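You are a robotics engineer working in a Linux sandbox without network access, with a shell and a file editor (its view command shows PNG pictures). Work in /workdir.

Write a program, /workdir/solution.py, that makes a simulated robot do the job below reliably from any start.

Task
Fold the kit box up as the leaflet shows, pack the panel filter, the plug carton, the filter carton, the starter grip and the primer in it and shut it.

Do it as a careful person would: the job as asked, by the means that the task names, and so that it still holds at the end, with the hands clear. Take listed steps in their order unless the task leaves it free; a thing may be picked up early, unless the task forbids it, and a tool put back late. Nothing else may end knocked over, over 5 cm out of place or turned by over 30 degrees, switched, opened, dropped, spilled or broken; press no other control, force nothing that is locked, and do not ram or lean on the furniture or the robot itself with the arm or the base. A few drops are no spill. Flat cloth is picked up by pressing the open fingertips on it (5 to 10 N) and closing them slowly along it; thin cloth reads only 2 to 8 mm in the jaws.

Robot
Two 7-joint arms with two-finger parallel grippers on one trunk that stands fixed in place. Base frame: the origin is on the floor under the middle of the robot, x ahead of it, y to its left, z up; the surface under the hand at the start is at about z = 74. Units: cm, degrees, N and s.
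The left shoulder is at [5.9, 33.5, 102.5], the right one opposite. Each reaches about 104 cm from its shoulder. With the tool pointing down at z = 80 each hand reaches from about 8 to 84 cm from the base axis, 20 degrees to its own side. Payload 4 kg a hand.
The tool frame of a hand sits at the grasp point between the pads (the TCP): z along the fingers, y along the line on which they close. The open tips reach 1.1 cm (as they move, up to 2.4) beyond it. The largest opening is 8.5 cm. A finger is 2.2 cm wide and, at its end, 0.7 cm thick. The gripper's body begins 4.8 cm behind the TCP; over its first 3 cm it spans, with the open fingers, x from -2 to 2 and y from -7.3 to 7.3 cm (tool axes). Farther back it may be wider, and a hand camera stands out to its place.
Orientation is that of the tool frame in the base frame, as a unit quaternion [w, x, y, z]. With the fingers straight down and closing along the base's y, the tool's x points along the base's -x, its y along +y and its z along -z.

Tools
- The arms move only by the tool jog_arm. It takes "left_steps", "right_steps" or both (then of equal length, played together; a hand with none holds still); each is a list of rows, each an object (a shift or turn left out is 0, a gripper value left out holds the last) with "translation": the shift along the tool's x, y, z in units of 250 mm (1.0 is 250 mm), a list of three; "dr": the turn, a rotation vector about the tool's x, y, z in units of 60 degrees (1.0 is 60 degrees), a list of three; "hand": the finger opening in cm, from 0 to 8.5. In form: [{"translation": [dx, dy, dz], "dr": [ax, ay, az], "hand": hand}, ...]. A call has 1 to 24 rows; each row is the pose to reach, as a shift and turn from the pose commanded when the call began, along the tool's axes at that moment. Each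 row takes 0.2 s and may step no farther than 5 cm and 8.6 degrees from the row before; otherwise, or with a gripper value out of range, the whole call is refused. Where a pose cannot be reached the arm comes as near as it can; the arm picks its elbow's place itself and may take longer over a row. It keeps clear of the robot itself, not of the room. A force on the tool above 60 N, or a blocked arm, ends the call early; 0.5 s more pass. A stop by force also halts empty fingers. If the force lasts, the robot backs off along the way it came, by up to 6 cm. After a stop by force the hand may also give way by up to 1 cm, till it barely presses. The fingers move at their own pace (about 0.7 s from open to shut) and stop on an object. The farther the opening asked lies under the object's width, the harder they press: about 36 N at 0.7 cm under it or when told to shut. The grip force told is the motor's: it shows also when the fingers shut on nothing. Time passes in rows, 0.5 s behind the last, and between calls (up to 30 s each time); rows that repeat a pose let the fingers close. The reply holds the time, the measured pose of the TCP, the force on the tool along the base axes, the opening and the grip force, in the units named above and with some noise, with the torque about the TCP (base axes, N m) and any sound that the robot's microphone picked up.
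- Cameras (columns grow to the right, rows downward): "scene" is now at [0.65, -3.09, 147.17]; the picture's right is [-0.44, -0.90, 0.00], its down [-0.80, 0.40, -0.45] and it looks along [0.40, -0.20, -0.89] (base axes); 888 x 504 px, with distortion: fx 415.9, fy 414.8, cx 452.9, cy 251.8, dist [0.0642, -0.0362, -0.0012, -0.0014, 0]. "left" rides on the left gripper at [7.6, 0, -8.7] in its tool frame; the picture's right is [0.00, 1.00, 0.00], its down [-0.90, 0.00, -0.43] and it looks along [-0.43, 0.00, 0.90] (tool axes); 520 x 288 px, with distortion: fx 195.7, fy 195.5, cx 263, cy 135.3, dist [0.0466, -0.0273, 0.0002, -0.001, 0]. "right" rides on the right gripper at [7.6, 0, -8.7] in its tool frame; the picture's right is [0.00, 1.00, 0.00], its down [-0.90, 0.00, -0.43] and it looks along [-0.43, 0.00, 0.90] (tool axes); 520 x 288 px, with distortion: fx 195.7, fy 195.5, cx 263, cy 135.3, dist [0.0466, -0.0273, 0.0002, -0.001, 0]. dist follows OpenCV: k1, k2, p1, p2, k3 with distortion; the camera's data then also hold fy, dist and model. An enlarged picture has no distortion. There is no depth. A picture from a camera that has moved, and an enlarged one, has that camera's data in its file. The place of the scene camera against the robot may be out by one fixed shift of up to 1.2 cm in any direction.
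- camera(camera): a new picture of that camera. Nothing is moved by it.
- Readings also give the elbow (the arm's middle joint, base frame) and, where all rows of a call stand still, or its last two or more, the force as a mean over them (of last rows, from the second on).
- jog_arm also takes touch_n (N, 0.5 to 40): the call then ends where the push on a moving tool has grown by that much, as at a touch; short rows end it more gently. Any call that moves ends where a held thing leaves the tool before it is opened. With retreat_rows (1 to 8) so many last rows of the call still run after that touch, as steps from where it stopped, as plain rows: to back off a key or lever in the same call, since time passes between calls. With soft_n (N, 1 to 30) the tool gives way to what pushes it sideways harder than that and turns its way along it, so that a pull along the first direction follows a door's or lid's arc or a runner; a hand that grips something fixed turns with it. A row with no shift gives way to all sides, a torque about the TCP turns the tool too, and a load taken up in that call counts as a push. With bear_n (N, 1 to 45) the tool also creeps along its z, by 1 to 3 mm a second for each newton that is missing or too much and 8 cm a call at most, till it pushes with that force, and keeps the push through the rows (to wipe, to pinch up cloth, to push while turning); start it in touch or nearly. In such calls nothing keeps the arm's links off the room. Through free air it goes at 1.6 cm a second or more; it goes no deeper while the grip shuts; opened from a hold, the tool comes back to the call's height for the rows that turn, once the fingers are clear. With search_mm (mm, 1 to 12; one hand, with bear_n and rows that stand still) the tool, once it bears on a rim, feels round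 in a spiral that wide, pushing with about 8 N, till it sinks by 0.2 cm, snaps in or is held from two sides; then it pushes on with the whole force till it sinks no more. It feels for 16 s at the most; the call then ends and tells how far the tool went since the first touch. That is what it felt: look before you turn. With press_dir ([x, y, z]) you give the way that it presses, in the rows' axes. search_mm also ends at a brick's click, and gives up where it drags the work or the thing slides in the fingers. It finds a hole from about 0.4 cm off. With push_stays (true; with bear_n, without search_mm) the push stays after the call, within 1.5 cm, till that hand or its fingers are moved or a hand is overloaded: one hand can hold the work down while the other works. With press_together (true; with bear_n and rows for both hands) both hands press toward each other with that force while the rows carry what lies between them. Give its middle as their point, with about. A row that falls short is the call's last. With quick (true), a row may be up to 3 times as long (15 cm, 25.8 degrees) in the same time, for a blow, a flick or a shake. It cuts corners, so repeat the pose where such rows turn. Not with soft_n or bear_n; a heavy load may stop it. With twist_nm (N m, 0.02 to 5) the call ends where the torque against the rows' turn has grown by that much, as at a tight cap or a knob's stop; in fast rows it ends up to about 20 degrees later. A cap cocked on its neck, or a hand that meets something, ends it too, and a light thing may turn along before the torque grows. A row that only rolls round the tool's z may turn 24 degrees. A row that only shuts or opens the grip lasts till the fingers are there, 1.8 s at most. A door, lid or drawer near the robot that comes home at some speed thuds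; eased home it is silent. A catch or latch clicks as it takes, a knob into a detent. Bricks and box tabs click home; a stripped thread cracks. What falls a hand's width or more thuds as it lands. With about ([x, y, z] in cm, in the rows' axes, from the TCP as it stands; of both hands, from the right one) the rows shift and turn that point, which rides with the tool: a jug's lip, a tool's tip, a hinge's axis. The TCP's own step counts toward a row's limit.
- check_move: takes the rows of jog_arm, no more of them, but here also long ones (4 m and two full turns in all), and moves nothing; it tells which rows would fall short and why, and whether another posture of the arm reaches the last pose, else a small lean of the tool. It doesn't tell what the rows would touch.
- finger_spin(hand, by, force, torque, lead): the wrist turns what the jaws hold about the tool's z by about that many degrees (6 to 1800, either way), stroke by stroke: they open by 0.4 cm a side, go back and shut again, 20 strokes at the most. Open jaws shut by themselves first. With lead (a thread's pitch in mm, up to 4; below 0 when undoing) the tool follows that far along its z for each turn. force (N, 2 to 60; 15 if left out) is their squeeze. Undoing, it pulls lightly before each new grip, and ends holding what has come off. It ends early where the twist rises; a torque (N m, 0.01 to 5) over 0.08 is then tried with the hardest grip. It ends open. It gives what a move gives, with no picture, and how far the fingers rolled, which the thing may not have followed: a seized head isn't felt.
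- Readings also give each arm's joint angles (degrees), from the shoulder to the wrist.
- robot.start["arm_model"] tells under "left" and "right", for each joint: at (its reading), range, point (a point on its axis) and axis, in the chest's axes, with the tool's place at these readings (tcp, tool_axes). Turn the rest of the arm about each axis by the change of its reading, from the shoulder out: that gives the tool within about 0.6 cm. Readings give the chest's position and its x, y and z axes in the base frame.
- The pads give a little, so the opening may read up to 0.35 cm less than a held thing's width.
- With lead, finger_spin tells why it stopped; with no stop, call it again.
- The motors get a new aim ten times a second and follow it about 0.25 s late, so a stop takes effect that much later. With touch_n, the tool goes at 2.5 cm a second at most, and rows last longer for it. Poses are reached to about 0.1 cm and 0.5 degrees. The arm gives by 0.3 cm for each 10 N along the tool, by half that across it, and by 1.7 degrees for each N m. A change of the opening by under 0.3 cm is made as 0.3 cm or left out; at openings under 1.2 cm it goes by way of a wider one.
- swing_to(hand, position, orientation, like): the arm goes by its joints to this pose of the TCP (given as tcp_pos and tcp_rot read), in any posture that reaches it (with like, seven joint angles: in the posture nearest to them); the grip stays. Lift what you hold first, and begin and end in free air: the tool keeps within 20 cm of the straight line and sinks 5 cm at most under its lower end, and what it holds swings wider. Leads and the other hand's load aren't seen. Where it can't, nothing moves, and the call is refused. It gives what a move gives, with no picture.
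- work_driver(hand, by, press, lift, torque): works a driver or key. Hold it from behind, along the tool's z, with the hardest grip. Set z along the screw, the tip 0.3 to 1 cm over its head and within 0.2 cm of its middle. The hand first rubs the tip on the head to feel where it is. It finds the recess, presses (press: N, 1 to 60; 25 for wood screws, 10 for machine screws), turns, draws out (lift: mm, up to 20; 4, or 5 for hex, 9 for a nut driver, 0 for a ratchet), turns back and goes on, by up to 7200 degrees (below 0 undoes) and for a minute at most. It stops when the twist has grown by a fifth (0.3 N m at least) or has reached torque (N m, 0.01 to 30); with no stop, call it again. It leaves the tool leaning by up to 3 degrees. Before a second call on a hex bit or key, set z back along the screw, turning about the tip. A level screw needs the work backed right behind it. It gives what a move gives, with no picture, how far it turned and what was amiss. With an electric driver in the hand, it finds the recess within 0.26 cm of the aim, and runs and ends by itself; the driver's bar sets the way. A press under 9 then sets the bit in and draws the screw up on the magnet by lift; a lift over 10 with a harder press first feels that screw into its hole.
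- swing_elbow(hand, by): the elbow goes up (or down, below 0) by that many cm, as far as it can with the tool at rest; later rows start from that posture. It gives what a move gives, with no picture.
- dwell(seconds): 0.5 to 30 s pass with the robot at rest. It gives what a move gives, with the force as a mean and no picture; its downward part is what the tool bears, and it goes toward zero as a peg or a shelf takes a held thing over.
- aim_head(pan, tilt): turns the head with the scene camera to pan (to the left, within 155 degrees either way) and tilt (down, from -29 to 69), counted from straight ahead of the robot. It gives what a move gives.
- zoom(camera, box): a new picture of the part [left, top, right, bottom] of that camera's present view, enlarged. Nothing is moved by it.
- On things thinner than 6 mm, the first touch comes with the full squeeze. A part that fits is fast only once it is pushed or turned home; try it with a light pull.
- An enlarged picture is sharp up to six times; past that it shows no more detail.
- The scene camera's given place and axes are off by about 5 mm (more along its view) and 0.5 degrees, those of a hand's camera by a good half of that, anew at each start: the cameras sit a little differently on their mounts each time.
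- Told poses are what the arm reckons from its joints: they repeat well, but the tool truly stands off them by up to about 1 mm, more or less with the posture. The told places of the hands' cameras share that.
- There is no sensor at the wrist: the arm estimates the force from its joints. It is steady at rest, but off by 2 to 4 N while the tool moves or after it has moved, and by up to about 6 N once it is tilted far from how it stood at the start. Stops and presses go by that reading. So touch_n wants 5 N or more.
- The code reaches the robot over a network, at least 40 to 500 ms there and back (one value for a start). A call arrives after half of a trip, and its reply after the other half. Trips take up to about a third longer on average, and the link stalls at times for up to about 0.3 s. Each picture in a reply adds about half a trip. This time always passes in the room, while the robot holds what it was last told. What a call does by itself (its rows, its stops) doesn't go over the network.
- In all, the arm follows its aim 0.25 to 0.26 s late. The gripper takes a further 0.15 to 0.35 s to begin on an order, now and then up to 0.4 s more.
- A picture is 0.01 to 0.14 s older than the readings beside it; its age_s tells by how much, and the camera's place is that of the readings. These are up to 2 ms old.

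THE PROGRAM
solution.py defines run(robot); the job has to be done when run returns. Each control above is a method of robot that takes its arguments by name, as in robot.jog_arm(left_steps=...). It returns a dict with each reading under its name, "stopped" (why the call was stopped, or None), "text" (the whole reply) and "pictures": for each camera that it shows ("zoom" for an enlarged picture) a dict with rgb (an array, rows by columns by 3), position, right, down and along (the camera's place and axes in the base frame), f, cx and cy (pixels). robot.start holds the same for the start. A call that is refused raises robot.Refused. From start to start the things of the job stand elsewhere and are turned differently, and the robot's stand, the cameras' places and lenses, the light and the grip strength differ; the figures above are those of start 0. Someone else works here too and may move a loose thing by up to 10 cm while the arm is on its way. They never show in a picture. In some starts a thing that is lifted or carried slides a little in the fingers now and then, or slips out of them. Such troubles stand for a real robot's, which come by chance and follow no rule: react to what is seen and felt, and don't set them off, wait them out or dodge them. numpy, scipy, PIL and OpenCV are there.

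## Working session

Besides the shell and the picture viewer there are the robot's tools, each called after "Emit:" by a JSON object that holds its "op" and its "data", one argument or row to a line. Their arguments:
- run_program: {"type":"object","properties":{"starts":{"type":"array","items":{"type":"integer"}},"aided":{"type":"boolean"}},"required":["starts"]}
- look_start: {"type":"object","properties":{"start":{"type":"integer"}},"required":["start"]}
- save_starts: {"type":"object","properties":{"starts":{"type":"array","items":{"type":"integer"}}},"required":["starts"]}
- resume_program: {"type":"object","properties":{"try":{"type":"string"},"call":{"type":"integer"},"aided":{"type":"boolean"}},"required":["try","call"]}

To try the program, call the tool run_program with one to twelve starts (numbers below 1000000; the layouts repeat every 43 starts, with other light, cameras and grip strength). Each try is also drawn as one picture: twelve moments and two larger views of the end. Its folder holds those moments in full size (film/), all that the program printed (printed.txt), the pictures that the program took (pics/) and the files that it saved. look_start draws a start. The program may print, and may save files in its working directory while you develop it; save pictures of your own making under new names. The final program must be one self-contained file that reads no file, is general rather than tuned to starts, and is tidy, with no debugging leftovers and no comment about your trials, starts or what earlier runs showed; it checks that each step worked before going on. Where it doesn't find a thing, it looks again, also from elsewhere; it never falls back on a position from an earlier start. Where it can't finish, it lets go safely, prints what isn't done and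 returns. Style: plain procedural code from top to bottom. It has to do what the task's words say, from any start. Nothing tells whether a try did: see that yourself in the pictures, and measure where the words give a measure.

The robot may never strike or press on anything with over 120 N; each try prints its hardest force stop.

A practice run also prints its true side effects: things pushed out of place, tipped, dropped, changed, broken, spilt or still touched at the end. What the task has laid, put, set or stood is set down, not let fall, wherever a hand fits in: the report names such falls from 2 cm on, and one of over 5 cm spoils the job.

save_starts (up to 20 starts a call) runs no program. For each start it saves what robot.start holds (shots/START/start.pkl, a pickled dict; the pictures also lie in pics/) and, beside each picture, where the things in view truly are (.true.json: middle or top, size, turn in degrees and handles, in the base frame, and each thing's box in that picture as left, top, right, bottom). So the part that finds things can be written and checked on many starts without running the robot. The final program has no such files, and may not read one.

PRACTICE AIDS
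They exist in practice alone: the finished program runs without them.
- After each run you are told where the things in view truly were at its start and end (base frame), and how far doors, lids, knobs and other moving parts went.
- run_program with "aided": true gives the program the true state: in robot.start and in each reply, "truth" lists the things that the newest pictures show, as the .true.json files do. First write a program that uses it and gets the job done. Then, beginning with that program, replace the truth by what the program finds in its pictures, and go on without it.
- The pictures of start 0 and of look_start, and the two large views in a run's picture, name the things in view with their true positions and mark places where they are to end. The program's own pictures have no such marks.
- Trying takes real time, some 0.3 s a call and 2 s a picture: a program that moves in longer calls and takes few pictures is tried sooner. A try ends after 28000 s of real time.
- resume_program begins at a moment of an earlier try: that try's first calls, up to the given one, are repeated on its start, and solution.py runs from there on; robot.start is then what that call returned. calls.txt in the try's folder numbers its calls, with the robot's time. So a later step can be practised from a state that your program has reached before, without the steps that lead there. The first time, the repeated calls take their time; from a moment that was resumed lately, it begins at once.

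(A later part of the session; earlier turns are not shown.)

```bash
cd /workdir && cat dev/f6_job.py
```

```text
# ---------------------------------------------------------------- making room for the work

def find_blank():
    """Turn the head until the scene camera shows the flat blank. Gives the picture."""
    for pan in (0, 25, -25):
        note(known['robot'].aim_head(pan=pan, tilt=55))
        picture = look('scene')
        known['pan'], known['box'] = pan, search_box(picture, {}, np.arange(-180, 180, 4))
        if fit_box(picture, known['box'], {})[1] > 0.4:
            return picture
    raise RuntimeError('the blank is not found')


def survey():
    """Find the blank, the parts, the leaflet and the table's edge, and true the cameras up on the blank."""
    move_both({hand: [(frame([40, -38 * SIDE[hand], TABLE + 30], known['aims'][hand][:3, :3]), 8.5)] for hand in SIDE})
    for hand in SIDE:
        unwind(hand)
    overview = find_blank()
    known['scene size'] = overview['light'].shape[::-1]
    known['leaflet'] = find_leaflet(overview)
    pictures = [look_closer(box_points(4))]
    x, y = np.clip(known['box'][:2], [44, -3], [53, 12])
    for side in (20, 190):
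        views = {hand: [frame([x - nearer, y - 15 * SIDE[hand], TABLE + 23], headed(hand, side)) for nearer in (0, 3, 6)]
                 for hand in SIDE}
        move_both({hand: flight(hand, off_leaflet(views[hand]), 23) for hand in SIDE}, step=4.5, hold=2)
        pictures += [look(hand) for hand in SIDE]
    calibrate(pictures, known['box'])
    overview = prepared(overview, 'scene')
    known['leaflet'], known['edge'] = find_leaflet(overview), find_table_edge(overview)
    look_for_parts(PARTS)


def choose_place(stage, bother):
    """The best place for the box in a stage of the work, if it is worth the bother, and the parts in the way to it."""
    here = known['box']
    grid = np.zeros((400, 400), np.uint8)
    frames = panel_frames(here, known['folds'])
    shapes = [carry(np.linalg.inv(on_table(here)) @ frames[name], at_height(panel[3], 0))[:, :2] for name, panel in PANELS.items()]
    shapes += [np.array([(s * x0, y0), (s * x1, y0), (s * x1, y1), (s * x0, y1)]) for x0, x1, y0, y1 in stage['spots'] for s in (-1, 1)]
    for shape in shapes:
        cv2.fillPoly(grid, [np.round(shape * 4 + 200).astype(np.int32)], 1)
    room = cv2.distanceTransform(1 - grid, cv2.DIST_L2, 5) / 4
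    loose = [name for name in known['parts'] if name not in known['packed']]
    points = [part_points(name)[::3] for name in loose]
    owners = np.repeat(loose, [len(p) for p in points])
    points = np.vstack(points + [np.zeros((0, 3))])
    leaflet = cKDTree(known['leaflet'])
    balls = np.array([(s * x, y, z, r) for x, y, z, r in stage['balls'] for s in (-1, 1)])

    def in_the_way(place):
        near = np.zeros(len(points), bool)
        for t in (0.25, 0.5, 0.75, 1):
            cells = np.clip(np.round(carry(np.linalg.inv(on_table(between(here, place, t))), points)[:, :2] * 4 + 200), 0, 399)
            near |= room[cells[:, 1].astype(int), cells[:, 0].astype(int)] < (0.6 if t == 1 else 0.3)
        return sorted(set(owners[near]))

    def drawbacks(place):
        pose = on_table(place)
        too_far = max(pick_one(np.linalg.norm(carry(pose, [s * x, y, z]) - shoulder(hand)) for hand, s in SIDE.items())
                      for (x, y, z), pick_one in stage['wrists']) - 72
        y, from_edge, from_robot = stage['front']
        too_near = max(known['edge'] + from_edge - carry(pose, [(-9.7, y, 0), (9.7, y, 0)])[:, 0].min(),
                       from_robot - carry(pose, [0, y, 0])[0])
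        on_leaflet = (balls[:, 3] - leaflet.query(carry(pose, balls[:, :3]))[0]).max()
        return (5 * max(0, too_far) + 5 * max(0, too_near) + 3 * max(0, on_leaflet)
                + 0.6 * max(0, abs(place[2] + 90) - 10) + 0.5 * max(0, abs(place[1] - 5) - 9)
                + 0.1 * np.linalg.norm((place - here) * [1, 1, 0.3]) + bother * (place is not here))

    places = [here] + [np.array([x, y, yaw]) for x in np.arange(40, 57.0) for y in range(-8, 19, 2) for yaw in range(-105, -74, 5)]
    ranked = sorted(((drawbacks(place), place) for place in places), key=lambda pair: pair[0])[:400]
    place = min(ranked, key=lambda pair: pair[0] + 4 * len(in_the_way(pair[1])))[1]
    taken = np.argwhere(grid[::4, ::4])[:, ::-1] - 50.0
    return place, in_the_way(place), np.vstack([carry(on_table(between(here, place, t)), at_height(taken, 0))[:, :2] for t in (0, 0.5, 1)])


def far_hand():
    """The hand on the side that is away from the leaflet."""
    return 'left' if known['leaflet'][:, 1].mean() <= 0 else 'right'


def slide_box(goal):
    """Pinch a standing wall and slide the box along the table by it."""
    hand = far_hand()
    if known['folds'].get('front wall') == 90:
        x, y, axes, shut = 0, -6.85, lean(camera=(SIDE[hand], 0, 0)), 0.7
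    else:
        x, y, axes, shut = 10.1 * SIDE[hand], 0, lean(), 0

    def at(z, place=None):
        return tip([x, y, z], axes, 3.5, place)

    travel(hand, at(9.6), 3.5)
    locate_box()
    move(hand, [at(9.6), at(6.2)])
    lower(hand, at(2.8))
    grip(hand, shut, hold=2)
    start, known['box'] = known['box'], goal
    move(hand, [at(2.8, between(start, goal, t)) for t in (0.25, 0.5, 0.75, 1)], step=1, turn=3, hold=1)
    grip(hand, 3.5)
    move(hand, [at(7)])
    park(hand)
    locate_box()


def make_room(stage):
    """Bring the box to where the arms can do this stage, after setting aside the parts that are in the way."""
    bother = 1000 if stage == 'first side' else 1.5
    for _ in range(9):
        look_for_parts([name for name in PARTS if name not in known['packed']])
        locate_box()
        place, in_the_way, taken = choose_place(STAGES[stage], bother)
        if in_the_way:
            set_aside(in_the_way[0], taken)
        elif place is known['box']:
            return
        else:
            slide_box(place)
            bother *= 1.7
    raise RuntimeError('the box does not get to a place with room to work')


# ---------------------------------------------------------------- folding

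def hold(hand, y, against=(0, 0)):
    """Pin the card to the table with closed fingers, leaning aside and braced against a push from one side."""
    s = SIDE[hand]
    point = np.array([2.5 * s, y, 0.88])
    leans = [rot([0, 0, 1], -s * swing) @ lean(-32 * s, 0, (s, 0, 0)) for swing in (0, 15, 30, 45)]
    axes = on_table(known['box'])[:3, :3].T @ off_leaflet([tip(point + [0, 0, 5], axes) for axes in leans])[:3, :3]
    travel(hand, tip(point + [0, 0, 9], axes), 0)
    locate_box()
    move(hand, [tip(point + [0, 0, z], axes) for z in (9, 0.6)], hold=2)
    idle, push = force(hand), np.zeros(3)
    for share in (0.5, 1, 1):
        point += (push - share * np.array([-4 * against[0], -4 * against[1], 24])) / 14
        move(hand, [tip(point, axes)], step=0.6, hold=2)
        push = force(hand) - idle
    known['holding'][hand] = y
    if push[2] < 15:
        raise RuntimeError('the %s hand does not bear on the card' % hand)


def bend(hand, name, along, length, top, push):
    """Fold a panel up to the angle top with the back of a finger, from where it stands, and let it spring back."""
    _, point, direction, _ = PANELS[name]
    outward = np.array([-direction[1], direction[0], 0.0])
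    origin = np.array([*point, 0.0]) + along * np.abs([*direction, 0])
    axes = lean(camera=(0, 1, 0) if outward[0] else (SIDE[hand], 0, 0))
    now = known['folds'].get(name, 0)

    def at(out, up):
        return tip(origin + outward * (out + 0.65) + [0, 0, up], axes)

    out, up = length * cos(now) + (0.55 if now < 8 else 1.0), max(0.8 * length * sin(now), 0) - 0.15
    travel(hand, at(out, 7), 0)
    move(hand, [at(out, up + 3.2)])
    lower(hand, at(out, up + 1.1))
    move(hand, [at(out, up + 1.1)], hold=1)
    origin -= np.clip(fingertip(hand) - (origin + outward * (out + 0.65) + [0, 0, up + 1.1]), -0.3, 0.3)
    move(hand, [at(out, up)], step=0.6, hold=2)
    idle = force(hand) @ outward
    rising = [at(length * cos(a) - (push if a <= 40 else 1.0), length * sin(a) - np.interp(a, [40, 80], [0.15, 0.4]))
              for a in [*range(0, min(top, 61), 10), *([70, top] if top < 95 else [])] if a >= now - 5]
    if now < 8:
        move(hand, rising[:5], step=0.4, hold=2)
        if force(hand) @ outward - idle < 2:
            move(hand, [at(length + 1, 4), at(length + 1, 7)])
            return
        rising = rising[5:]
    radius = 0.78 * length
    over = [at(radius * cos(a) + 0.15 * sin(a), 0.15 + radius * sin(a) - 0.15 * cos(a))
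            for a in ([*range(90, top, 15), top] if top >= 95 else [])]
    move(hand, rising + [at(0.1 * length, 0.8 * length)] * bool(over) + over, step=0.5, hold=2)
    away = 1.5 if over else 2.8
    move(hand, over[::-1] + [at(1.5, 0.85 * length), at(away, 0.85 * length), at(away, 7)], step=1.2)
    known['folds'][name] = 0.6 * (min(top, 160) - 13)


def fold_up(hand, name, along, length, top, least):
    """Fold a panel over until it stays at the least angle by itself."""
    locate_box()
    for attempt in range(4):
        if known['folds'].get(name, 0) < least:
            bend(hand, name, along, length, top, 1.0 + 0.15 * attempt + 0.2 * (length < 4.5))
            if name.endswith('side') and known['folds'].get(name, 0) > 60:
                known['folds'].update({f'{hand} {end} ear': -28 for end in ('front', 'back')})
            from_above = look(hand)
            park(hand)
            fold_angle([locate_box(), from_above], name, 0, 110)
    if known['folds'][name] < least:
        raise RuntimeError('the %s does not stay up' % name)


def fold_sides():
    """Fold the sides up. The first one serves as a handle to bring the box to a good place for the rest."""
    for hand, stage in ((far_hand(), 'first side'), (OTHER[far_hand()], 'walls')):
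        if known['folds'].get(hand + ' side', 0) < 72:
            make_room(stage)
            hold(OTHER[hand], 0, against=(SIDE[hand], 0))
            fold_up(hand, hand + ' side', 0, 4.9, 168, 72)
            park(OTHER[hand])


def sweep_ear(hand, end):
    """Push an ear round the side's end, then open the fingers astride the side and sweep the ear flat against it."""
    s, e = SIDE[hand], 1 if end == 'back' else -1

    def at(out, beyond, tilt, z=1.0, width=0.0):
        return tip([s * (9.65 + out), e * (6.82 + beyond), z], rot([0, 1, 0], s * tilt) @ lean(), width), width

    def behind_ear(angle):
        gap = 1.25 * abs(cos(angle)) + 1.1 * abs(sin(angle)) + 0.15
        return at(0.2 - 3.9 * sin(angle) + gap * cos(angle), 3.9 * cos(angle) + gap * sin(angle),
                  np.interp(angle, [30, 90], [22, 0]))

    travel(hand, at(3.6, 0.3, 22, 8)[0], 0)
    move(hand, [at(3.6, 0.3, 22)])
    move(hand, [behind_ear(angle) for angle in range(-30, 61, 15)], step=1)
    move(hand, [at(-0.3, 3.3, 0, width=3)], step=0.7, hold=3)
    move(hand, [at(-0.3, -3.2, 0, width=3)], step=1, hold=1)
    move(hand, [at(-0.3, 3.3, 0, width=3), at(-0.3, 3.6, 0, 8, 3)], step=1.5)
    known['folds'][f'{hand} {end} ear'] = 82


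def fold_ears():
    for hand in ('left', 'right'):
        hold(OTHER[hand], 0)
        for attempt in range(4):
            picture = locate_box()
            for end in ('front', 'back'):
                fold_angle([picture], f'{hand} {end} ear', -45, 110)
            undone = [end for end in ('front', 'back') if known['folds'][f'{hand} {end} ear'] < 68]
            if not undone:
                break
            if attempt == 3:
                raise RuntimeError('the %s ears do not stay in' % hand)
            for end in undone:
                sweep_ear(hand, end)
            park(hand)
        park(OTHER[hand])


def lift_front_wall(hand):
    """Pinch the standing inner wall and raise the front wall by it, so that a finger will get under it."""
    def at(angle, width):
        fold = np.array([-7.17 - 4.92 * cos(angle) - 0.64 * cos(angle + 3), 0.15 + 4.92 * sin(angle) + 0.64 * sin(angle + 3)])
        y, z = fold + 2.2 * np.array([sin(angle / 2), cos(angle / 2)])
        return tip([0, y, z], lean(0, -angle / 2, (SIDE[hand], 0, 0))), width

    start = at(0, 0)[0]
    travel(hand, raised(start, 6), 4.5)
    move(hand, [start])
    grip(hand, 0)
    move(hand, [at(angle, 0) for angle in range(5, 56, 10)], step=0.6, hold=1)
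    move(hand, [at(angle, 0) for angle in range(45, 24, -10)], step=0.8)
    grip(hand, 4.5, hold=0)
    move(hand, [known['aims'][hand] @ frame([0, 0, -6])])
    known['folds']['front wall'] = 25


def roll_front_wall(hand):
    """Stand the front wall up with one finger and roll the inner wall over the ears with the other."""
    def at(y, z, tilt, width=8.5):
        axes = lean(0, tilt, (SIDE[hand], 0, 0))
        return tip(np.array([0, y, z]) + axes[:, 1] * np.sign(axes[1, 1]) * width / 2, axes, width), width

    travel(hand, at(-14, 7, 30)[0], 8.5, hold=2)
    move(hand, [at(-13.5, 1, 30)], hold=1)
    move(hand, [at(-11.6, 1, 30), at(-10.9, 2, 32), at(-10.1, 2.9, 34), at(-9.1, 3.8, 36), at(-7.1, 4.5, 38)], step=0.5, hold=1)
    move(hand, [at(-7.1, 4.5, 38, width) for width in np.linspace(8.5, 3.5, 13)], hold=3)
    move(hand, [at(-7.4, 3.9, 30, 3.5), at(-7.4, 3, 18, 3.5)], step=0.4, turn=4, hold=1)
    move(hand, [at(-7.4, 2.6, 4, 3.5)], step=0.4, turn=4, hold=1)
    move(hand, [at(-7.35, 2.3, 0, width) for width in (3.1, 2.7, 2.3, 1.9)], step=0.4, hold=3)
    move(hand, [at(-7.35, 2.2, 0, width) for width in (1.5, 0.9)], step=0.4, hold=4)


def press_tabs_home(hand):
    """Press on the top of the rolled wall, harder by steps, until both tabs have clicked."""
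    s = SIDE[hand]
    axes = lean(-32 * s, 0, (s, 0, 0))
    move(hand, [tip(point, axes) for point in ([2.5 * s, 3, 3], [3 * s, 2, 9], [6 * s, -6.9, 8.5], [6 * s, -6.9, 6.8])], hold=2)
    idle = force(hand)
    for y, z in ((-6.8, 5.6), (-6.6, 4.9), (-6.5, 4.5), (-6.5, 4.2), (-6.4, 3.9), (-6.4, 3.7), (-6.4, 3.5)):
        move(hand, [tip([6 * s, y, z], axes)], step=0.3, hold=3)
        if known['clicks'] >= 2 or np.linalg.norm(force(hand) - idle) > 47:
            break
    move(hand, [tip([6 * s, -6.7, 6.8], axes)], step=0.6)


def fold_front_wall():
    locate_box()
    hand = 'left' if carry(on_table(known['box']), [0, -26, 0])[1] > 0 else 'right'
    hold(OTHER[hand], 3, against=(0, -1))
    if fold_angle([locate_box()], 'front wall', 0, 80) < 14:
        known['folds']['front wall'] = 0
        fold_up(hand, 'inner wall', 0, 4.72, 162, 62)
        lift_front_wall(hand)
        park(hand)
        if fold_angle([locate_box()], 'front wall', 0, 80) < 14:
            raise RuntimeError('the front wall does not stay off the table')
    roll_front_wall(hand)
    press_tabs_home(OTHER[hand])
    grip(hand, 3.5)
    park(*SIDE)
    if known['clicks'] < 2:
        known['folds'].update({'front wall': 45, 'wall top': 20, 'inner wall': 75})
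        raise RuntimeError('the tabs have not clicked home')
    known['folds'].update({'front wall': 90, 'wall top': 80, 'inner wall': 100, 'left side': 89, 'right side': 89,
                           'left front ear': 90, 'right front ear': 90})


def on_tray(x, angle, out, up):
    """A point that lies out from the back wall's crease and up from the floor of the tray tipped by this angle."""
    return np.array([x, 7.15 - out * cos(angle) + up * sin(angle), 0.15 + out * sin(angle) + up * cos(angle)])


def tip_tray(hand):
    """Fold the back wall: with the lid pinned down, crank the tray up over that crease and let it spring back."""
    def at(angle, out):
        return tip(on_tray(2 * SIDE[hand], angle, out, 1.6) - [0, 0.65, 0], lean(camera=(SIDE[hand], 0, 0)))

    now = known['folds'].get('back wall', 0)
    travel(hand, raised(at(now, 16.5), 6), 0)
    move(hand, [raised(at(now, 16.5), 2)])
    lower(hand, at(now, 16.5))
    move(hand, [at(angle, 13.85) for angle in np.linspace(now, 91, 16)], step=0.8, hold=2)
    move(hand, [at(angle, 14) for angle in range(85, 39, -9)] + [at(38, 17)], step=1.2)
    known['folds'].update({'back wall': 36, 'tipped': True})


def lower_tray(hand):
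    """Press the tipped tray down flat, which raises the lid."""
    def at(angle):
        return tip(on_tray(3 * SIDE[hand], angle, 14, 5.1), lean())

    start = known['folds']['back wall'] + 6
    travel(hand, raised(at(start), 4), 0)
    move(hand, [at(angle) for angle in np.linspace(start, 0, 9)], step=1, hold=2)
    move(hand, [raised(at(0), 5)])
    known['folds']['tipped'] = False
    park(hand)


def flap_hand():
    """The hand that reaches the far end of the lid more easily."""
    far_end = carry(on_table(known['box']), [0, 30, 0])
    return min(SIDE, key=lambda hand: np.linalg.norm(far_end - shoulder(hand)))


def fold_back_wall():
    if not known['folds'].get('tipped'):
        make_room('lid')
    holder = flap_hand()
    hold(holder, 20, against=(0, -1))
    for _ in range(3):
        tip_tray(OTHER[holder])
        park(OTHER[holder])
        if fold_angle([locate_box()], 'back wall', 0, 70) >= 28:
            return
    raise RuntimeError('the back wall does not stay folded')


def fold_wings_and_flap():
    last = flap_hand()
    for hand, name, along, top, least in ((OTHER[last], OTHER[last] + ' wing', 20, 175, 86),
                                          (last, last + ' wing', 20, 175, 86), (last, 'flap', 1.5 * SIDE[last], 86, 32)):
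        if known['folds'].get(name, 0) < least:
            if OTHER[hand] not in known['holding']:
                hold(OTHER[hand], 20, against=(SIDE[hand], 0))
            if hand in known['holding']:
                park(hand)
            fold_up(hand, name, along, 4.13, top, least)
    park(OTHER[last])


def set_tray_down():
    locate_box()
    lower_tray(OTHER[flap_hand()])
    if fold_angle([locate_box()], 'back wall', 0, 70) < 20:
        raise RuntimeError('the tray does not stay down')
    make_room('shutting')


# ---------------------------------------------------------------- shutting

def on_lid(wall, lid, out):
    """(Y, Z) on the lid's outer face, this far out from its crease, at these angles of the back wall and the lid."""
    return (np.array([7.15, 0.15]) + 4.9 * np.array([cos(wall), sin(wall)])
            + out * np.array([cos(wall + lid), sin(wall + lid)]) + 0.15 * np.array([sin(wall + lid), -cos(wall + lid)]))


def on_flap(lid, flap):
    """(Y, Z) on the flap's outer face, a little beyond its middle, with the back wall upright."""
    slope = 90 + lid + flap
    crease_line = on_lid(90, lid, 13.26) - 0.15 * np.array([sin(90 + lid), -cos(90 + lid)])
    return crease_line + 2.3 * np.array([cos(slope), sin(slope)]) + 0.15 * np.array([sin(slope), -cos(slope)])


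def measure_lid(hand):
    """Look from the side how the back wall, the lid and the flap stand. Tells whether the lid is shut."""
    s = SIDE[hand]
    travel(hand, tip([17 * s, 0, 14], lean(-20 * s, 0, (s, 0, 0)), 8.5), 8.5, hold=3)
    from_side = look(hand)
    park(hand)
    stands = [{'back wall': wall, 'lid': lid} for wall in range(20, 91, 5) for lid in range(0, 97, 6)]
    lid = fit_folds([from_side, look_closer(box_points(14))], 'lid', stands)
    wall = known['folds']['back wall']
    from_above = locate_box()
    stands = [{'back wall': min(90, wall + i), 'lid': lid + k} for i in range(-6, 13, 3) for k in range(-12, 19, 3)]
    if fit_folds([from_side], 'lid', stands) + known['folds']['back wall'] >= 174:
        return True
    fold_angle([from_side, from_above], 'flap', 0, 100)
    return False


def shut_lid():
    """One hand swings the lid over while the other steadies the tray; then they tuck the flap in and press the lid home."""
    pusher = flap_hand()
    tucker, s = OTHER[pusher], SIDE[pusher]
    park(*SIDE)
    locate_box()

    def steadying(z):
        return tip([-6.5 * s, -7, z], lean(45 * s, 24, (-s, 0, 0)))

    def pushing(point, x=0.0):
        return tip([x * s, point[0] + 1.1, point[1]], lean(-25 * s))

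    def swinging(angle):
        if angle <= 90:
            return pushing(on_lid(angle, 0, 13.26) - [0, 2])
        return pushing(on_lid(90, angle - 90, np.interp(angle, [115, 145], [11, 8.5])) + [0, 0.25])

    def tucking(lid, flap, dy=0.0, dz=0.0):
        y, z = on_flap(lid, flap)
        return tip([-4 * s, y - 1.1 + dy, z + 0.15 + dz], lean(15 * s))

    def bracing(y, z):
        return tip([0, y, z], lean(), 7), 7

    travel(tucker, steadying(10), 0)
    locate_box()
    move(tucker, [steadying(10), steadying(6.8)], hold=1)
    move(tucker, [steadying(4.9)], step=0.5, hold=2)
    first = min(known['folds']['back wall'] + known['folds'].get('lid', 0), 140) - 6
    if first < 95:
        _, back, top = carry(np.linalg.inv(on_table(known['box'])), box_points()).max(0) + 2
        travel(pusher, pushing([min(back, 20), top], 18), 0)
        move(pusher, [pushing([back, top], 6), pushing([back, on_lid(first, 0, 13.26)[1] - 1.5]), swinging(first)])
    else:
        travel(pusher, swinging(first - 5), 0)
    angles = [*np.arange(first, 90, 6), 90, *range(95, 141, 5), 146]
    move(pusher, [swinging(angle) for angle in angles if angle >= first], step=1.2, hold=2)
    known['folds'].update({'back wall': 90, 'lid': 56, 'left back ear': 90, 'right back ear': 90})
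    move(tucker, [steadying(6.5)], step=0.5)
    move(tucker, [steadying(6.5) @ frame([0, 0, -9])])
    move(pusher, [swinging(150)], step=1, hold=2)
    known['folds']['lid'] = 58
    locate_box()
    travel(tucker, tip([-14 * s, -9, 16], lean(15 * s)), height=15)
    move(tucker, [tucking(60, 46, dz=3)])
    move(tucker, [tucking(60, 46), tucking(62, 52)], step=0.6, hold=1)
    move(pusher, [raised(known['aims'][pusher], 5), bracing(9.5, 14), bracing(9.5, 2.5)])
    move(pusher, [bracing(8.4, 2.5)], step=0.5, hold=1)
    for lid, flap in ((63, 75), (64, 90), (66, 102), (66, 115), (70, 114), (74, 112), (78, 110)):
        move(tucker, [tucking(lid, flap)], step=0.4, hold=2)
    move(tucker, [tucking(78, 110, dz=-1.1)], step=0.4, hold=2)
    move(pusher, [bracing(9.5, 2.5), bracing(9.5, 9), (pushing([4.9, 11], 3), 0), pushing(on_lid(90, 78, 7.5) + [0, 2.25], 3)])
    move(pusher, [pushing(on_lid(90, 79, 7.5) + [0, 0.15], 3)], step=0.4, hold=1)
    move(tucker, [tucking(78, 110, dz=0.1), tucking(78, 110, -2.2, 0.2)], step=0.4, hold=1)
    move(pusher, [pushing(on_lid(90, 90, 7.5) - [0, 0.15], 3)], step=0.4, hold=3)
    move(pusher, [raised(known['aims'][pusher], 2.5)], step=0.4)
    known['folds'].update({'lid': 90, 'flap': 90, 'left wing': 90, 'right wing': 90})
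    park(*SIDE)
    if not measure_lid(tucker):
        raise RuntimeError('the lid does not stay shut')


# ---------------------------------------------------------------- the job

def let_go():
    """Set down what is carried, ease off whatever is pressed or pinched, and take both hands clear."""
    known['aims'] = {hand: measured(hand) for hand in SIDE}
    if known['carried']:
        hand, name, held = known['carried']
        known['carried'] = None
        if squeeze(hand) > 1.5:
            put(hand, name, held, free_place(name, np.append(measured(hand)[:2, 3], 0), np.zeros((0, 2))))
    for hand in SIDE:
        if 0.15 < opening(hand) < 3 and squeeze(hand) > 10:
            grip(hand, opening(hand) + 1.5)
    for hand in sorted(SIDE, key=lambda hand: hand in known['holding']):
        park(hand, where=beside_table)


STEPS = [('find the blank and the parts', survey), ('fold the sides up', fold_sides), ('fold the ears in', fold_ears),
         ('roll the front wall in', fold_front_wall), ('fold the back wall', fold_back_wall),
         ('fold the wings and the flap', fold_wings_and_flap), ('set the tray down', set_tray_down),
         *((f'pack the {name}', partial(pack, name)) for name in SLOTS), ('shut the lid', shut_lid)]


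def begin(robot):
    known.update(robot=robot, reading=robot.start, clicks=0, mounts={camera: np.zeros(6) for camera in ('scene', *SIDE)},
                 greys={}, views={}, folds={}, parts={}, packed=[], holding={}, carried=None,
                 leaflet=np.array([[200.0, 0, TABLE]]))
    known['aims'] = {hand: measured(hand) for hand in SIDE}


def work_through(steps):
    for number, (what, step) in enumerate(steps):
        for _ in range(5):
            try:
                step()
                break
            except (RuntimeError, known['robot'].Refused) as trouble:
                print(f'Trouble on the way to {what}: {trouble}.')
                try:
                    let_go()
                except (RuntimeError, known['robot'].Refused) as trouble:
                    print(f'Trouble letting go: {trouble}.')
        else:
            print('Not done: ' + '; '.join(what for what, _ in steps[number:]) + '.')
            return
    print('The kit box is folded, packed and shut.')


def run(robot):
    begin(robot)
    work_through(STEPS)
```

```bash
cd /workdir && cat dev/f5_pack.py && cat dev/f3_parts.py
```

```text
# ---------------------------------------------------------------- handling the parts

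def look_for_parts(names):
    """Find these parts with the scene camera, turning the head and then asking the hands' cameras if need be."""
    park(*SIDE, where=beside_table)
    missing = list(names)
    for pan in (0, 30, -30):
        if pan:
            note(known['robot'].aim_head(pan=known['pan'] + pan, tilt=60))
        picture = look('scene')
        for name in list(missing):
            place = find_part(picture, name)
            if place is not None:
                known['parts'][name] = place
                missing.remove(name)
        if not missing:
            break
    if pan:
        note(known['robot'].aim_head(pan=known['pan'], tilt=55))
        look('scene')
    for hand, x, y in ((hand, x, y) for hand in SIDE for x, y in ((known['box'][0], known['box'][1] - 7 * SIDE[hand]),
                                                                   (52, -22 * SIDE[hand]))):
        if missing:
            travel(hand, frame([x, y, TABLE + 22], headed(hand, 270)), 8.5, height=22)
            missing = [name for name in missing if name not in spot_parts(hand, missing)]
            park(hand, where=beside_table)
    if missing:
        raise RuntimeError('not found: ' + ', '.join(missing))


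def spot_parts(hand, names):
    """Note the places of those of the parts that this hand's camera shows whole. Gives their names."""
    picture = look(hand)
    seen = []
    for name in names:
        place = find_part(picture, name)
        if place is not None:
            known['parts'][name] = place
            seen.append(name)
    return seen


def part_points(name, place=None):
    """Points on the top and on the sides of a part."""
    place = known['parts'][name] if place is None else place
    length, width, height = PARTS[name]
    outline = around(mirrored([(length / 2, -width / 2), (length / 2, width / 2)]), 0.4)[0]
    if name == 'primer':
        outline = 1.3 * unit(outline)
    points = np.vstack([at_height(outline * size, z) for size, z in ((1, 1), (1, height), (0.5, height))])
    return carry(on_table(place), points + [0, 0, floor_under(place)])


def obstacles(but):
    return cKDTree(np.vstack([box_points(), known['leaflet']]
                             + [part_points(name) for name in known['parts'] if name != but]))


def strain(hand, pose):
    """By how much a pose lies outside what the arm reaches with ease."""
    wrist = carry(pose, [0, 0, -31])
    arm = wrist - shoulder(hand)
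    distance = np.linalg.norm(arm)
    across = SIDE[hand] * wrist[1] - max(0.0, wrist[0] - 26)
    last_joint = 183 - SIDE[hand] * np.degrees(np.arctan2(arm[1], arm[0])) - heading(hand, pose[:3, :3])
    return max(0.0, distance - 71.5, 25 - distance, across / 2, (abs(last_joint) - 145) / 5)


def plan_grasp(name, lengthwise=False):
    """The best way to take a part from above: (hand, pose, its width there, opening), or None if it is hemmed in."""
    place = known['parts'][name]
    things = obstacles(name)
    turns = range(0, 360, 30 if name == 'primer' else 90 if lengthwise else 180)
    shifts = (0,) if name in ('primer', 'starter grip') else (0, 1, -1, 2, -2)
    choices = []
    for turn, shift, pitch, slack in ((t, s, p, k) for t in turns for s in shifts for p in (0, 15, -15) for k in (1.8, 0.8)):
        width = 2.3 if name == 'primer' else PARTS[name][turn % 180 == 0]
        height = floor_under(place) + (0.55 if name == 'primer' else 0.7) + 1.1 * abs(sin(pitch))
        axes = rot([0, 0, 1], turn) @ lean(pitch, 0, (1, 0, 0))
        pose = tip([shift * (turn % 180 == 0), 0, height], axes, width, place)
        wide = min(8.5, width + slack)
        room = min(clearance(things, raised(pose, up), wide) for up in (0, 3, 7))
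        for hand in SIDE:
            side = heading(hand, pose[:3, :3])
            if room > -0.05 and side < 300:
                cost = (3 * max(0, 0.6 - room) + 0.4 * abs(shift) + abs(pitch) / 12 + (slack < 1) + 0.2 * width
                        + max(0, abs(side - 135) - 90) / 50 + 0.02 * SIDE[hand] * place[1]
                        + 2 * max(strain(hand, pose), strain(hand, raised(pose, 8))))
                choices.append((cost, hand, pose, width, wide))
    return min(choices, key=lambda choice: choice[0])[1:] if choices else None


def in_hand(hand, name, held):
    """Whether the hand's camera shows the part between the fingers."""
    picture = look(hand)
    shape = np.vstack([carry(measured(hand) @ held, piece) for piece in part_pieces(name)])
    mask = np.zeros(picture['light'].shape, np.uint8)
    cv2.fillPoly(mask, [cv2.convexHull(np.round(project(picture, shape)).astype(np.int32))], 1)
    return part_masks(picture, name)[0][mask > 0].mean() > 0.12 and squeeze(hand) > 2


def pick(name, lengthwise=False):
    """Take a part and lift it a little. Gives the hand and the part's frame in the tool's."""
    hovering = None
    for _ in range(5):
        plan = plan_grasp(name, lengthwise)
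        if plan is None:
            if lengthwise:
                raise RuntimeError('there is no room for the fingers round the ' + name)
            others = [other for other in known['parts'] if other != name]
            gaps = [cKDTree(part_points(other)).query(part_points(name))[0].min() for other in others]
            nearest = others[int(np.argmin(gaps))]
            set_aside(nearest if min(gaps) < 2.5 and nearest not in known['packed'] else name)
            hovering = None
            continue
        hand, pose, width, wide = plan
        above = raised(pose, 8)
        if hovering == hand and np.linalg.norm(known['aims'][hand][:3, 3] - above[:3, 3]) < 2.5:
            break
        if hovering == OTHER[hand] or np.linalg.norm(known['aims'][OTHER[hand]][:2, 3] - pose[:2, 3]) < 30:
            park(OTHER[hand], where=beside_table)
        travel(hand, above, 8.5, hold=1)
        hovering = hand
        if name not in spot_parts(hand, [other for other in PARTS if other not in known['packed']]):
            look_for_parts([name])
            hovering = None
    else:
        raise RuntimeError('the %s does not stay where it is seen' % name)
    travel(hand, above, wide, hold=2)
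    move(hand, [raised(pose, 2.6)])
    lower(hand, pose)
    for under in (0.25, 0.55, 0.85, 1.15):
        grip(hand, width - under, hold=2)
        if squeeze(hand) >= 5:
            break
    place = known['parts'].pop(name)
    yaw = np.degrees(np.arctan2(pose[1, 0], pose[0, 0]))
    held = np.linalg.inv(pose) @ raised(on_table([*place[:2], yaw if name == 'primer' else place[2]]), floor_under(place))
    known['carried'] = (hand, name, held)
    move(hand, [raised(pose, 2.9)], step=1, hold=1)
    if not in_hand(hand, name, held):
        raise RuntimeError('the %s is not in the hand' % name)
    return hand, held


def carry_to(hand, name, held, pose):
    """Carry a part to above this pose: low over the table, round the raised lid and just over the walls."""
    box = on_table(known['box'])
    start = known['aims'][hand]
    x, y, _ = carry(np.linalg.inv(box), start[:3, 3])
    side = np.sign(x) * max(abs(x), 20)
    path = [frame(carry(box, [side, back, 0]), start[:3, :3]) for back in (y, 5)] if y > 8 and floor_under(pose[:3, 3]) else []
    known['aims'][hand] = path[-1] if path else start
    path = [start] + path + flight(hand, pose, 0)[:-1]
    known['aims'][hand] = start
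    over = -(start[:3, :3] @ held[:3, 3])[2]
    for i, stop in enumerate(path):
        outside = np.maximum(np.abs(in_box(stop[:3, 3])[:2]) - [9.8, 7.3], 0)
        walls = 6.1 if known['folds'].get('left side') else 2.9
        path[i] = frame([*stop[:2, 3], TABLE + over + np.interp(np.linalg.norm(outside), [7, 11], [walls, 2.9])], stop[:3, :3])
    if move(hand, path, hold=1) or squeeze(hand) < 2:
        raise RuntimeError('the %s slipped out of the hand' % name)


def put(hand, name, held, place):
    """Set the held part down at a place (or half a turn round) and take the hand up off it."""
    poses = [raised(on_table(place + [0, 0, turn]), floor_under(place)) @ np.linalg.inv(held) for turn in (0, 180)]
    things = obstacles(name)
    pose = min(poses, key=lambda pose: abs(heading(hand, pose[:3, :3]) - 150) / 100 + strain(hand, pose)
               - 3 * min(0.2, clearance(things, pose, opening(hand) + 0.5)))
    carry_to(hand, name, held, pose)
    move(hand, [raised(pose, 3)], step=1.5, hold=1)
    move(hand, [raised(pose, -0.1)], step=0.4, hold=1, touch_n=7)
    short = measured(hand)[2, 3] - pose[2, 3]
    if short > 1.4:
        raise RuntimeError('the %s rests on something' % name)
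    grip(hand, min(8.5, opening(hand) + 0.7), hold=2)
    known['carried'] = None
    known['parts'][name] = place
    move(hand, [raised(pose, 3), raised(pose, 7), (raised(pose, 11), 8.5)], step=1.5, hold=3)


def free_place(name, near, taken):
    """The nearest place on the bare table that leaves room round a part."""
    things = cKDTree(np.vstack([taken, box_points()[:, :2], known['leaflet'][:, :2]]
                               + [part_points(other)[:, :2] for other in known['parts'] if other != name]))
    places = np.array([(x, y) for x in np.arange(max(known['edge'] + 8, 34), 66, 2) for y in np.arange(-44, 45, 2)])
    costs = np.linalg.norm(places - near[:2], axis=1) + 10 * np.maximum(0, 9 - things.query(places)[0])
    costs += [100 * (floor_under([*place, 0]) > 0) for place in places]
    return np.append(places[costs.argmin()], near[2])


def set_aside(name, taken=np.zeros((0, 2))):
    place = free_place(name, known['parts'][name], taken)
    hand, held = pick(name, lengthwise=True)
    put(hand, name, held, place)
    spot_parts(hand, [name])
    park(hand, where=beside_table)


def slot_of(name):
    x, y, direction = SLOTS[name]
    return np.append(carry(on_table(known['box']), [x, y, 0])[:2], known['box'][2] + direction)


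def well_packed(name):
    """Whether a part lies near its slot and clear of where the wings and the flap go in."""
    x, y, _ = carry(np.linalg.inv(on_table(known['box'])), part_points(name)).T
    near = np.linalg.norm(known['parts'][name][:2] - slot_of(name)[:2]) < 1.2
    return near and np.abs(x).max() < 8.4 and -5.5 < y.min() and y.max() < 5.7


def pack(name):
    if name not in known['parts']:
        look_for_parts([name])
    hand, held = pick(name)
    locate_box()
    put(hand, name, held, slot_of(name))
    if name not in spot_parts(hand, [name]):
        del known['parts'][name]
    park(hand)
    if name not in known['parts'] or not well_packed(name):
        raise RuntimeError('the %s does not lie in its place' % name)
    known['packed'].append(name)


# ---------------------------------------------------------------- finding the parts and the leaflet

def in_box(place):
    """A place on the table, told in the box frame."""
    return np.append(carry(np.linalg.inv(on_table(known['box'])), [*place[:2], TABLE])[:2], place[2] - known['box'][2])


def floor_under(place):
    """How far above the table a thing rests at this place."""
    x, y, _ = in_box(place)
    return CARD if abs(x) < 9.5 and abs(y) < 7 else 0.0


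def ray_hits(picture, pixels, z):
    """Where the rays through these pixels meet the level plane z."""
    lens = np.array([[picture['f'], 0, picture['cx']], [0, picture.get('fy', picture['f']), picture['cy']], [0, 0, 1]])
    dist = np.array(picture['dist'] if picture.get('dist') is not None else np.zeros(5), float)
    flat = cv2.undistortPoints(np.asarray(pixels, float).reshape(-1, 1, 2), lens, dist)[:, 0]
    rays = at_height(flat, 1) @ picture['axes'].T
    return picture['eye'] + rays * (z - picture['eye'][2]) / np.minimum(rays[:, 2:], -0.05)


def block(x0, x1, y0, y1, z0, z1, bevel=0.0):
    corners = np.array([(x, y, z) for x in (x0, x1) for y in (y0, y1) for z in (z0, z1)])
    inward = bevel * np.sign(corners.mean(0) - corners)
    return np.vstack([corners + inward * keep for keep in 1 - np.eye(3)])


def part_pieces(name):
    """The coloured shape of a part, as convex pieces about the middle of its foot."""
    length, width, height = PARTS[name]
    if name == 'primer':
        return [np.array([(r * cos(a), r * sin(a), z) for a in range(0, 360, 20)
                          for r, z in ((1.15, 0.3), (1.15, 1.05), (1.0, 1.6), (0.6, 2.02), (0, 2.15))])]
    if name == 'starter grip':
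        return [block(-3.4, 3.4, -0.2, 1.6, 0, height, 0.3), block(-0.75, 0.75, -1.6, 0, 0.1, height - 0.1, 0.3)]
    return [block(-length / 2, length / 2, -width / 2, width / 2, 0, height)]


def part_masks(picture, name):
    """Where the picture has a part's colour, judged more and less strictly."""
    warmth, green, light = picture['warmth'], picture['green'], picture['light']
    red = (warmth > 0.5) & (green < -0.27 * warmth) & (green < -0.2)
    if name == 'primer':
        return [red]
    if name == 'plug carton':
        return [(warmth < -least) & (green < 0.2) for least in (0.4, 0.22)]
    if name == 'filter carton':
        return [(green > least) & (warmth < 0.3) for least in (0.3, 0.17)]
    if name == 'starter grip':
        return [(light < most) & (np.abs(warmth) < 0.22) & (np.abs(green) < 0.15) for most in (-0.2, -0.42, -0.65, 0.2)]
    near_red = cv2.dilate(cv2.morphologyEx(red.astype(np.uint8), cv2.MORPH_OPEN, np.ones((3, 3))), np.ones((7, 7))) > 0
    return [(warmth > least) & (green < -0.03) & ~near_red for least in (0.62, 0.45, 0.3)]


def fit_part(picture, name, contour, z):
    """The place that gives a part this outline in the picture, and how well the two overlap."""
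    pieces = part_pieces(name)
    corners = np.vstack(pieces)
    directions = np.array([(cos(a), sin(a)) for a in range(0, 360, 10)]).T
    extents = (contour @ directions).max(0)

    def seen(points, place):
        return project(picture, carry(on_table(place), points) + [0, 0, z])

    def errors(values):
        return np.append((seen(corners, values) @ directions).max(0) + values[3] - extents, values[3])

    spots = ray_hits(picture, contour, TABLE + z + PARTS[name][2] / 2)[:, :2]
    fits = [least_squares(errors, [*spots.mean(0), yaw, 0], x_scale=[1, 1, 10, 1], max_nfev=15)
            for yaw in range(0, {'primer': 1, 'starter grip': 360}.get(name, 180), 45)]
    place = min(fits, key=lambda fit: fit.cost).x[:3]
    blob, model = np.zeros((2, *picture['light'].shape), np.uint8)
    cv2.fillPoly(blob, [contour if name == 'starter grip' else cv2.convexHull(contour)], 1)
    for piece in pieces:
        cv2.fillPoly(model, [cv2.convexHull(np.round(seen(piece, place)).astype(np.int32))], 1)
    return place, (blob & model).sum() / (blob | model).sum()


def outlines(picture, name):
    """The outlines of the patches that have a part's colour and are in full view."""
    blind = cv2.dilate(picture['hidden'].astype(np.uint8), np.ones((3, 3)), borderValue=1)
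    for mask in part_masks(picture, name):
        mask = (mask & ~picture['hidden']).astype(np.uint8)
        if name in ('starter grip', 'primer'):
            mask = cv2.morphologyEx(mask, cv2.MORPH_OPEN, np.ones((3, 3)))
        mask = cv2.morphologyEx(mask, cv2.MORPH_CLOSE, np.ones((5, 5)))
        for contour in cv2.findContours(mask, cv2.RETR_LIST, cv2.CHAIN_APPROX_NONE)[0]:
            if len(contour) >= 16 and blind[contour[:, 0, 1], contour[:, 0, 0]].mean() < 0.05:
                yield contour[:, 0]


def find_part(picture, name):
    """The place (x, y, yaw) of a part that lies in full view on the table or in the box, or None."""
    length, width, height = PARTS[name]
    best = (None, 0.72)
    for contour in outlines(picture, name):
        spots = ray_hits(picture, contour, TABLE + height / 2)[:, :2]
        area = cv2.contourArea(cv2.convexHull(spots.astype(np.float32)))
        x, y = spots.mean(0)
        if 0.3 < area / (length * width) < 3.5 and 15 < x < 100 and abs(y) < 70:
            best = max(best, fit_part(picture, name, contour, floor_under([x, y, 0])), key=lambda fit: fit[1])
    return best[0]


def find_leaflet(picture):
    """Points on the standing leaflet, raised from the line on which its white face meets the table."""
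    xs, ys = np.arange(30, 110, 0.5), np.arange(-65, 65, 0.5)
    white = (picture['light'] > 0.25) & (np.abs(picture['warmth']) < 0.25) & ~picture['hidden']
    mask = (top_view(picture, white, xs, ys, TABLE) > 0.5).astype(np.uint8)
    mask = binary_fill_holes(cv2.morphologyEx(mask, cv2.MORPH_CLOSE, np.ones((7, 7)))).astype(np.uint8)
    mask = cv2.morphologyEx(mask, cv2.MORPH_OPEN, np.ones((3, 3)))
    points = [np.array([[200.0, 0, TABLE]])]
    for contour in cv2.findContours(mask, cv2.RETR_EXTERNAL, cv2.CHAIN_APPROX_NONE)[0]:
        hull = cv2.approxPolyDP(cv2.convexHull(contour), 2, True)[:, 0]
        if cv2.contourArea(hull) < 600:
            continue
        corners = np.column_stack([xs[hull[:, 1]], ys[hull[:, 0]]])
        for a, b in zip(corners, np.roll(corners, -1, 0)):
            inward = unit((b - a)[::-1] * [1, -1])
            inward *= np.sign(inward @ (corners.mean(0) - a))
            if inward[0] > 0.7 and np.linalg.norm(b - a) > 10:
                points += [at_height(np.linspace(a, b, 25) + depth * inward, TABLE + min(29, 4.3 * depth, 2.3 * (20 - depth)))
                           for depth in np.r_[0:7:0.4, 7:20:0.8]]
    return np.vstack(points)


def find_table_edge(picture):
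    """How far ahead the table begins: the farthest step up in brightness in front of the work."""
    xs = np.arange(15, 42, 0.25)
    table = np.where(picture['card'] > 0.3, 0, picture['light'])
    light = np.median(top_view(picture, table, xs, np.arange(-35.0, 35), TABLE), 1)
    steps = np.flatnonzero(light[3:] - light[:-3] > 0.25)
    return xs[steps.max() + 1] if len(steps) else xs[0]
```

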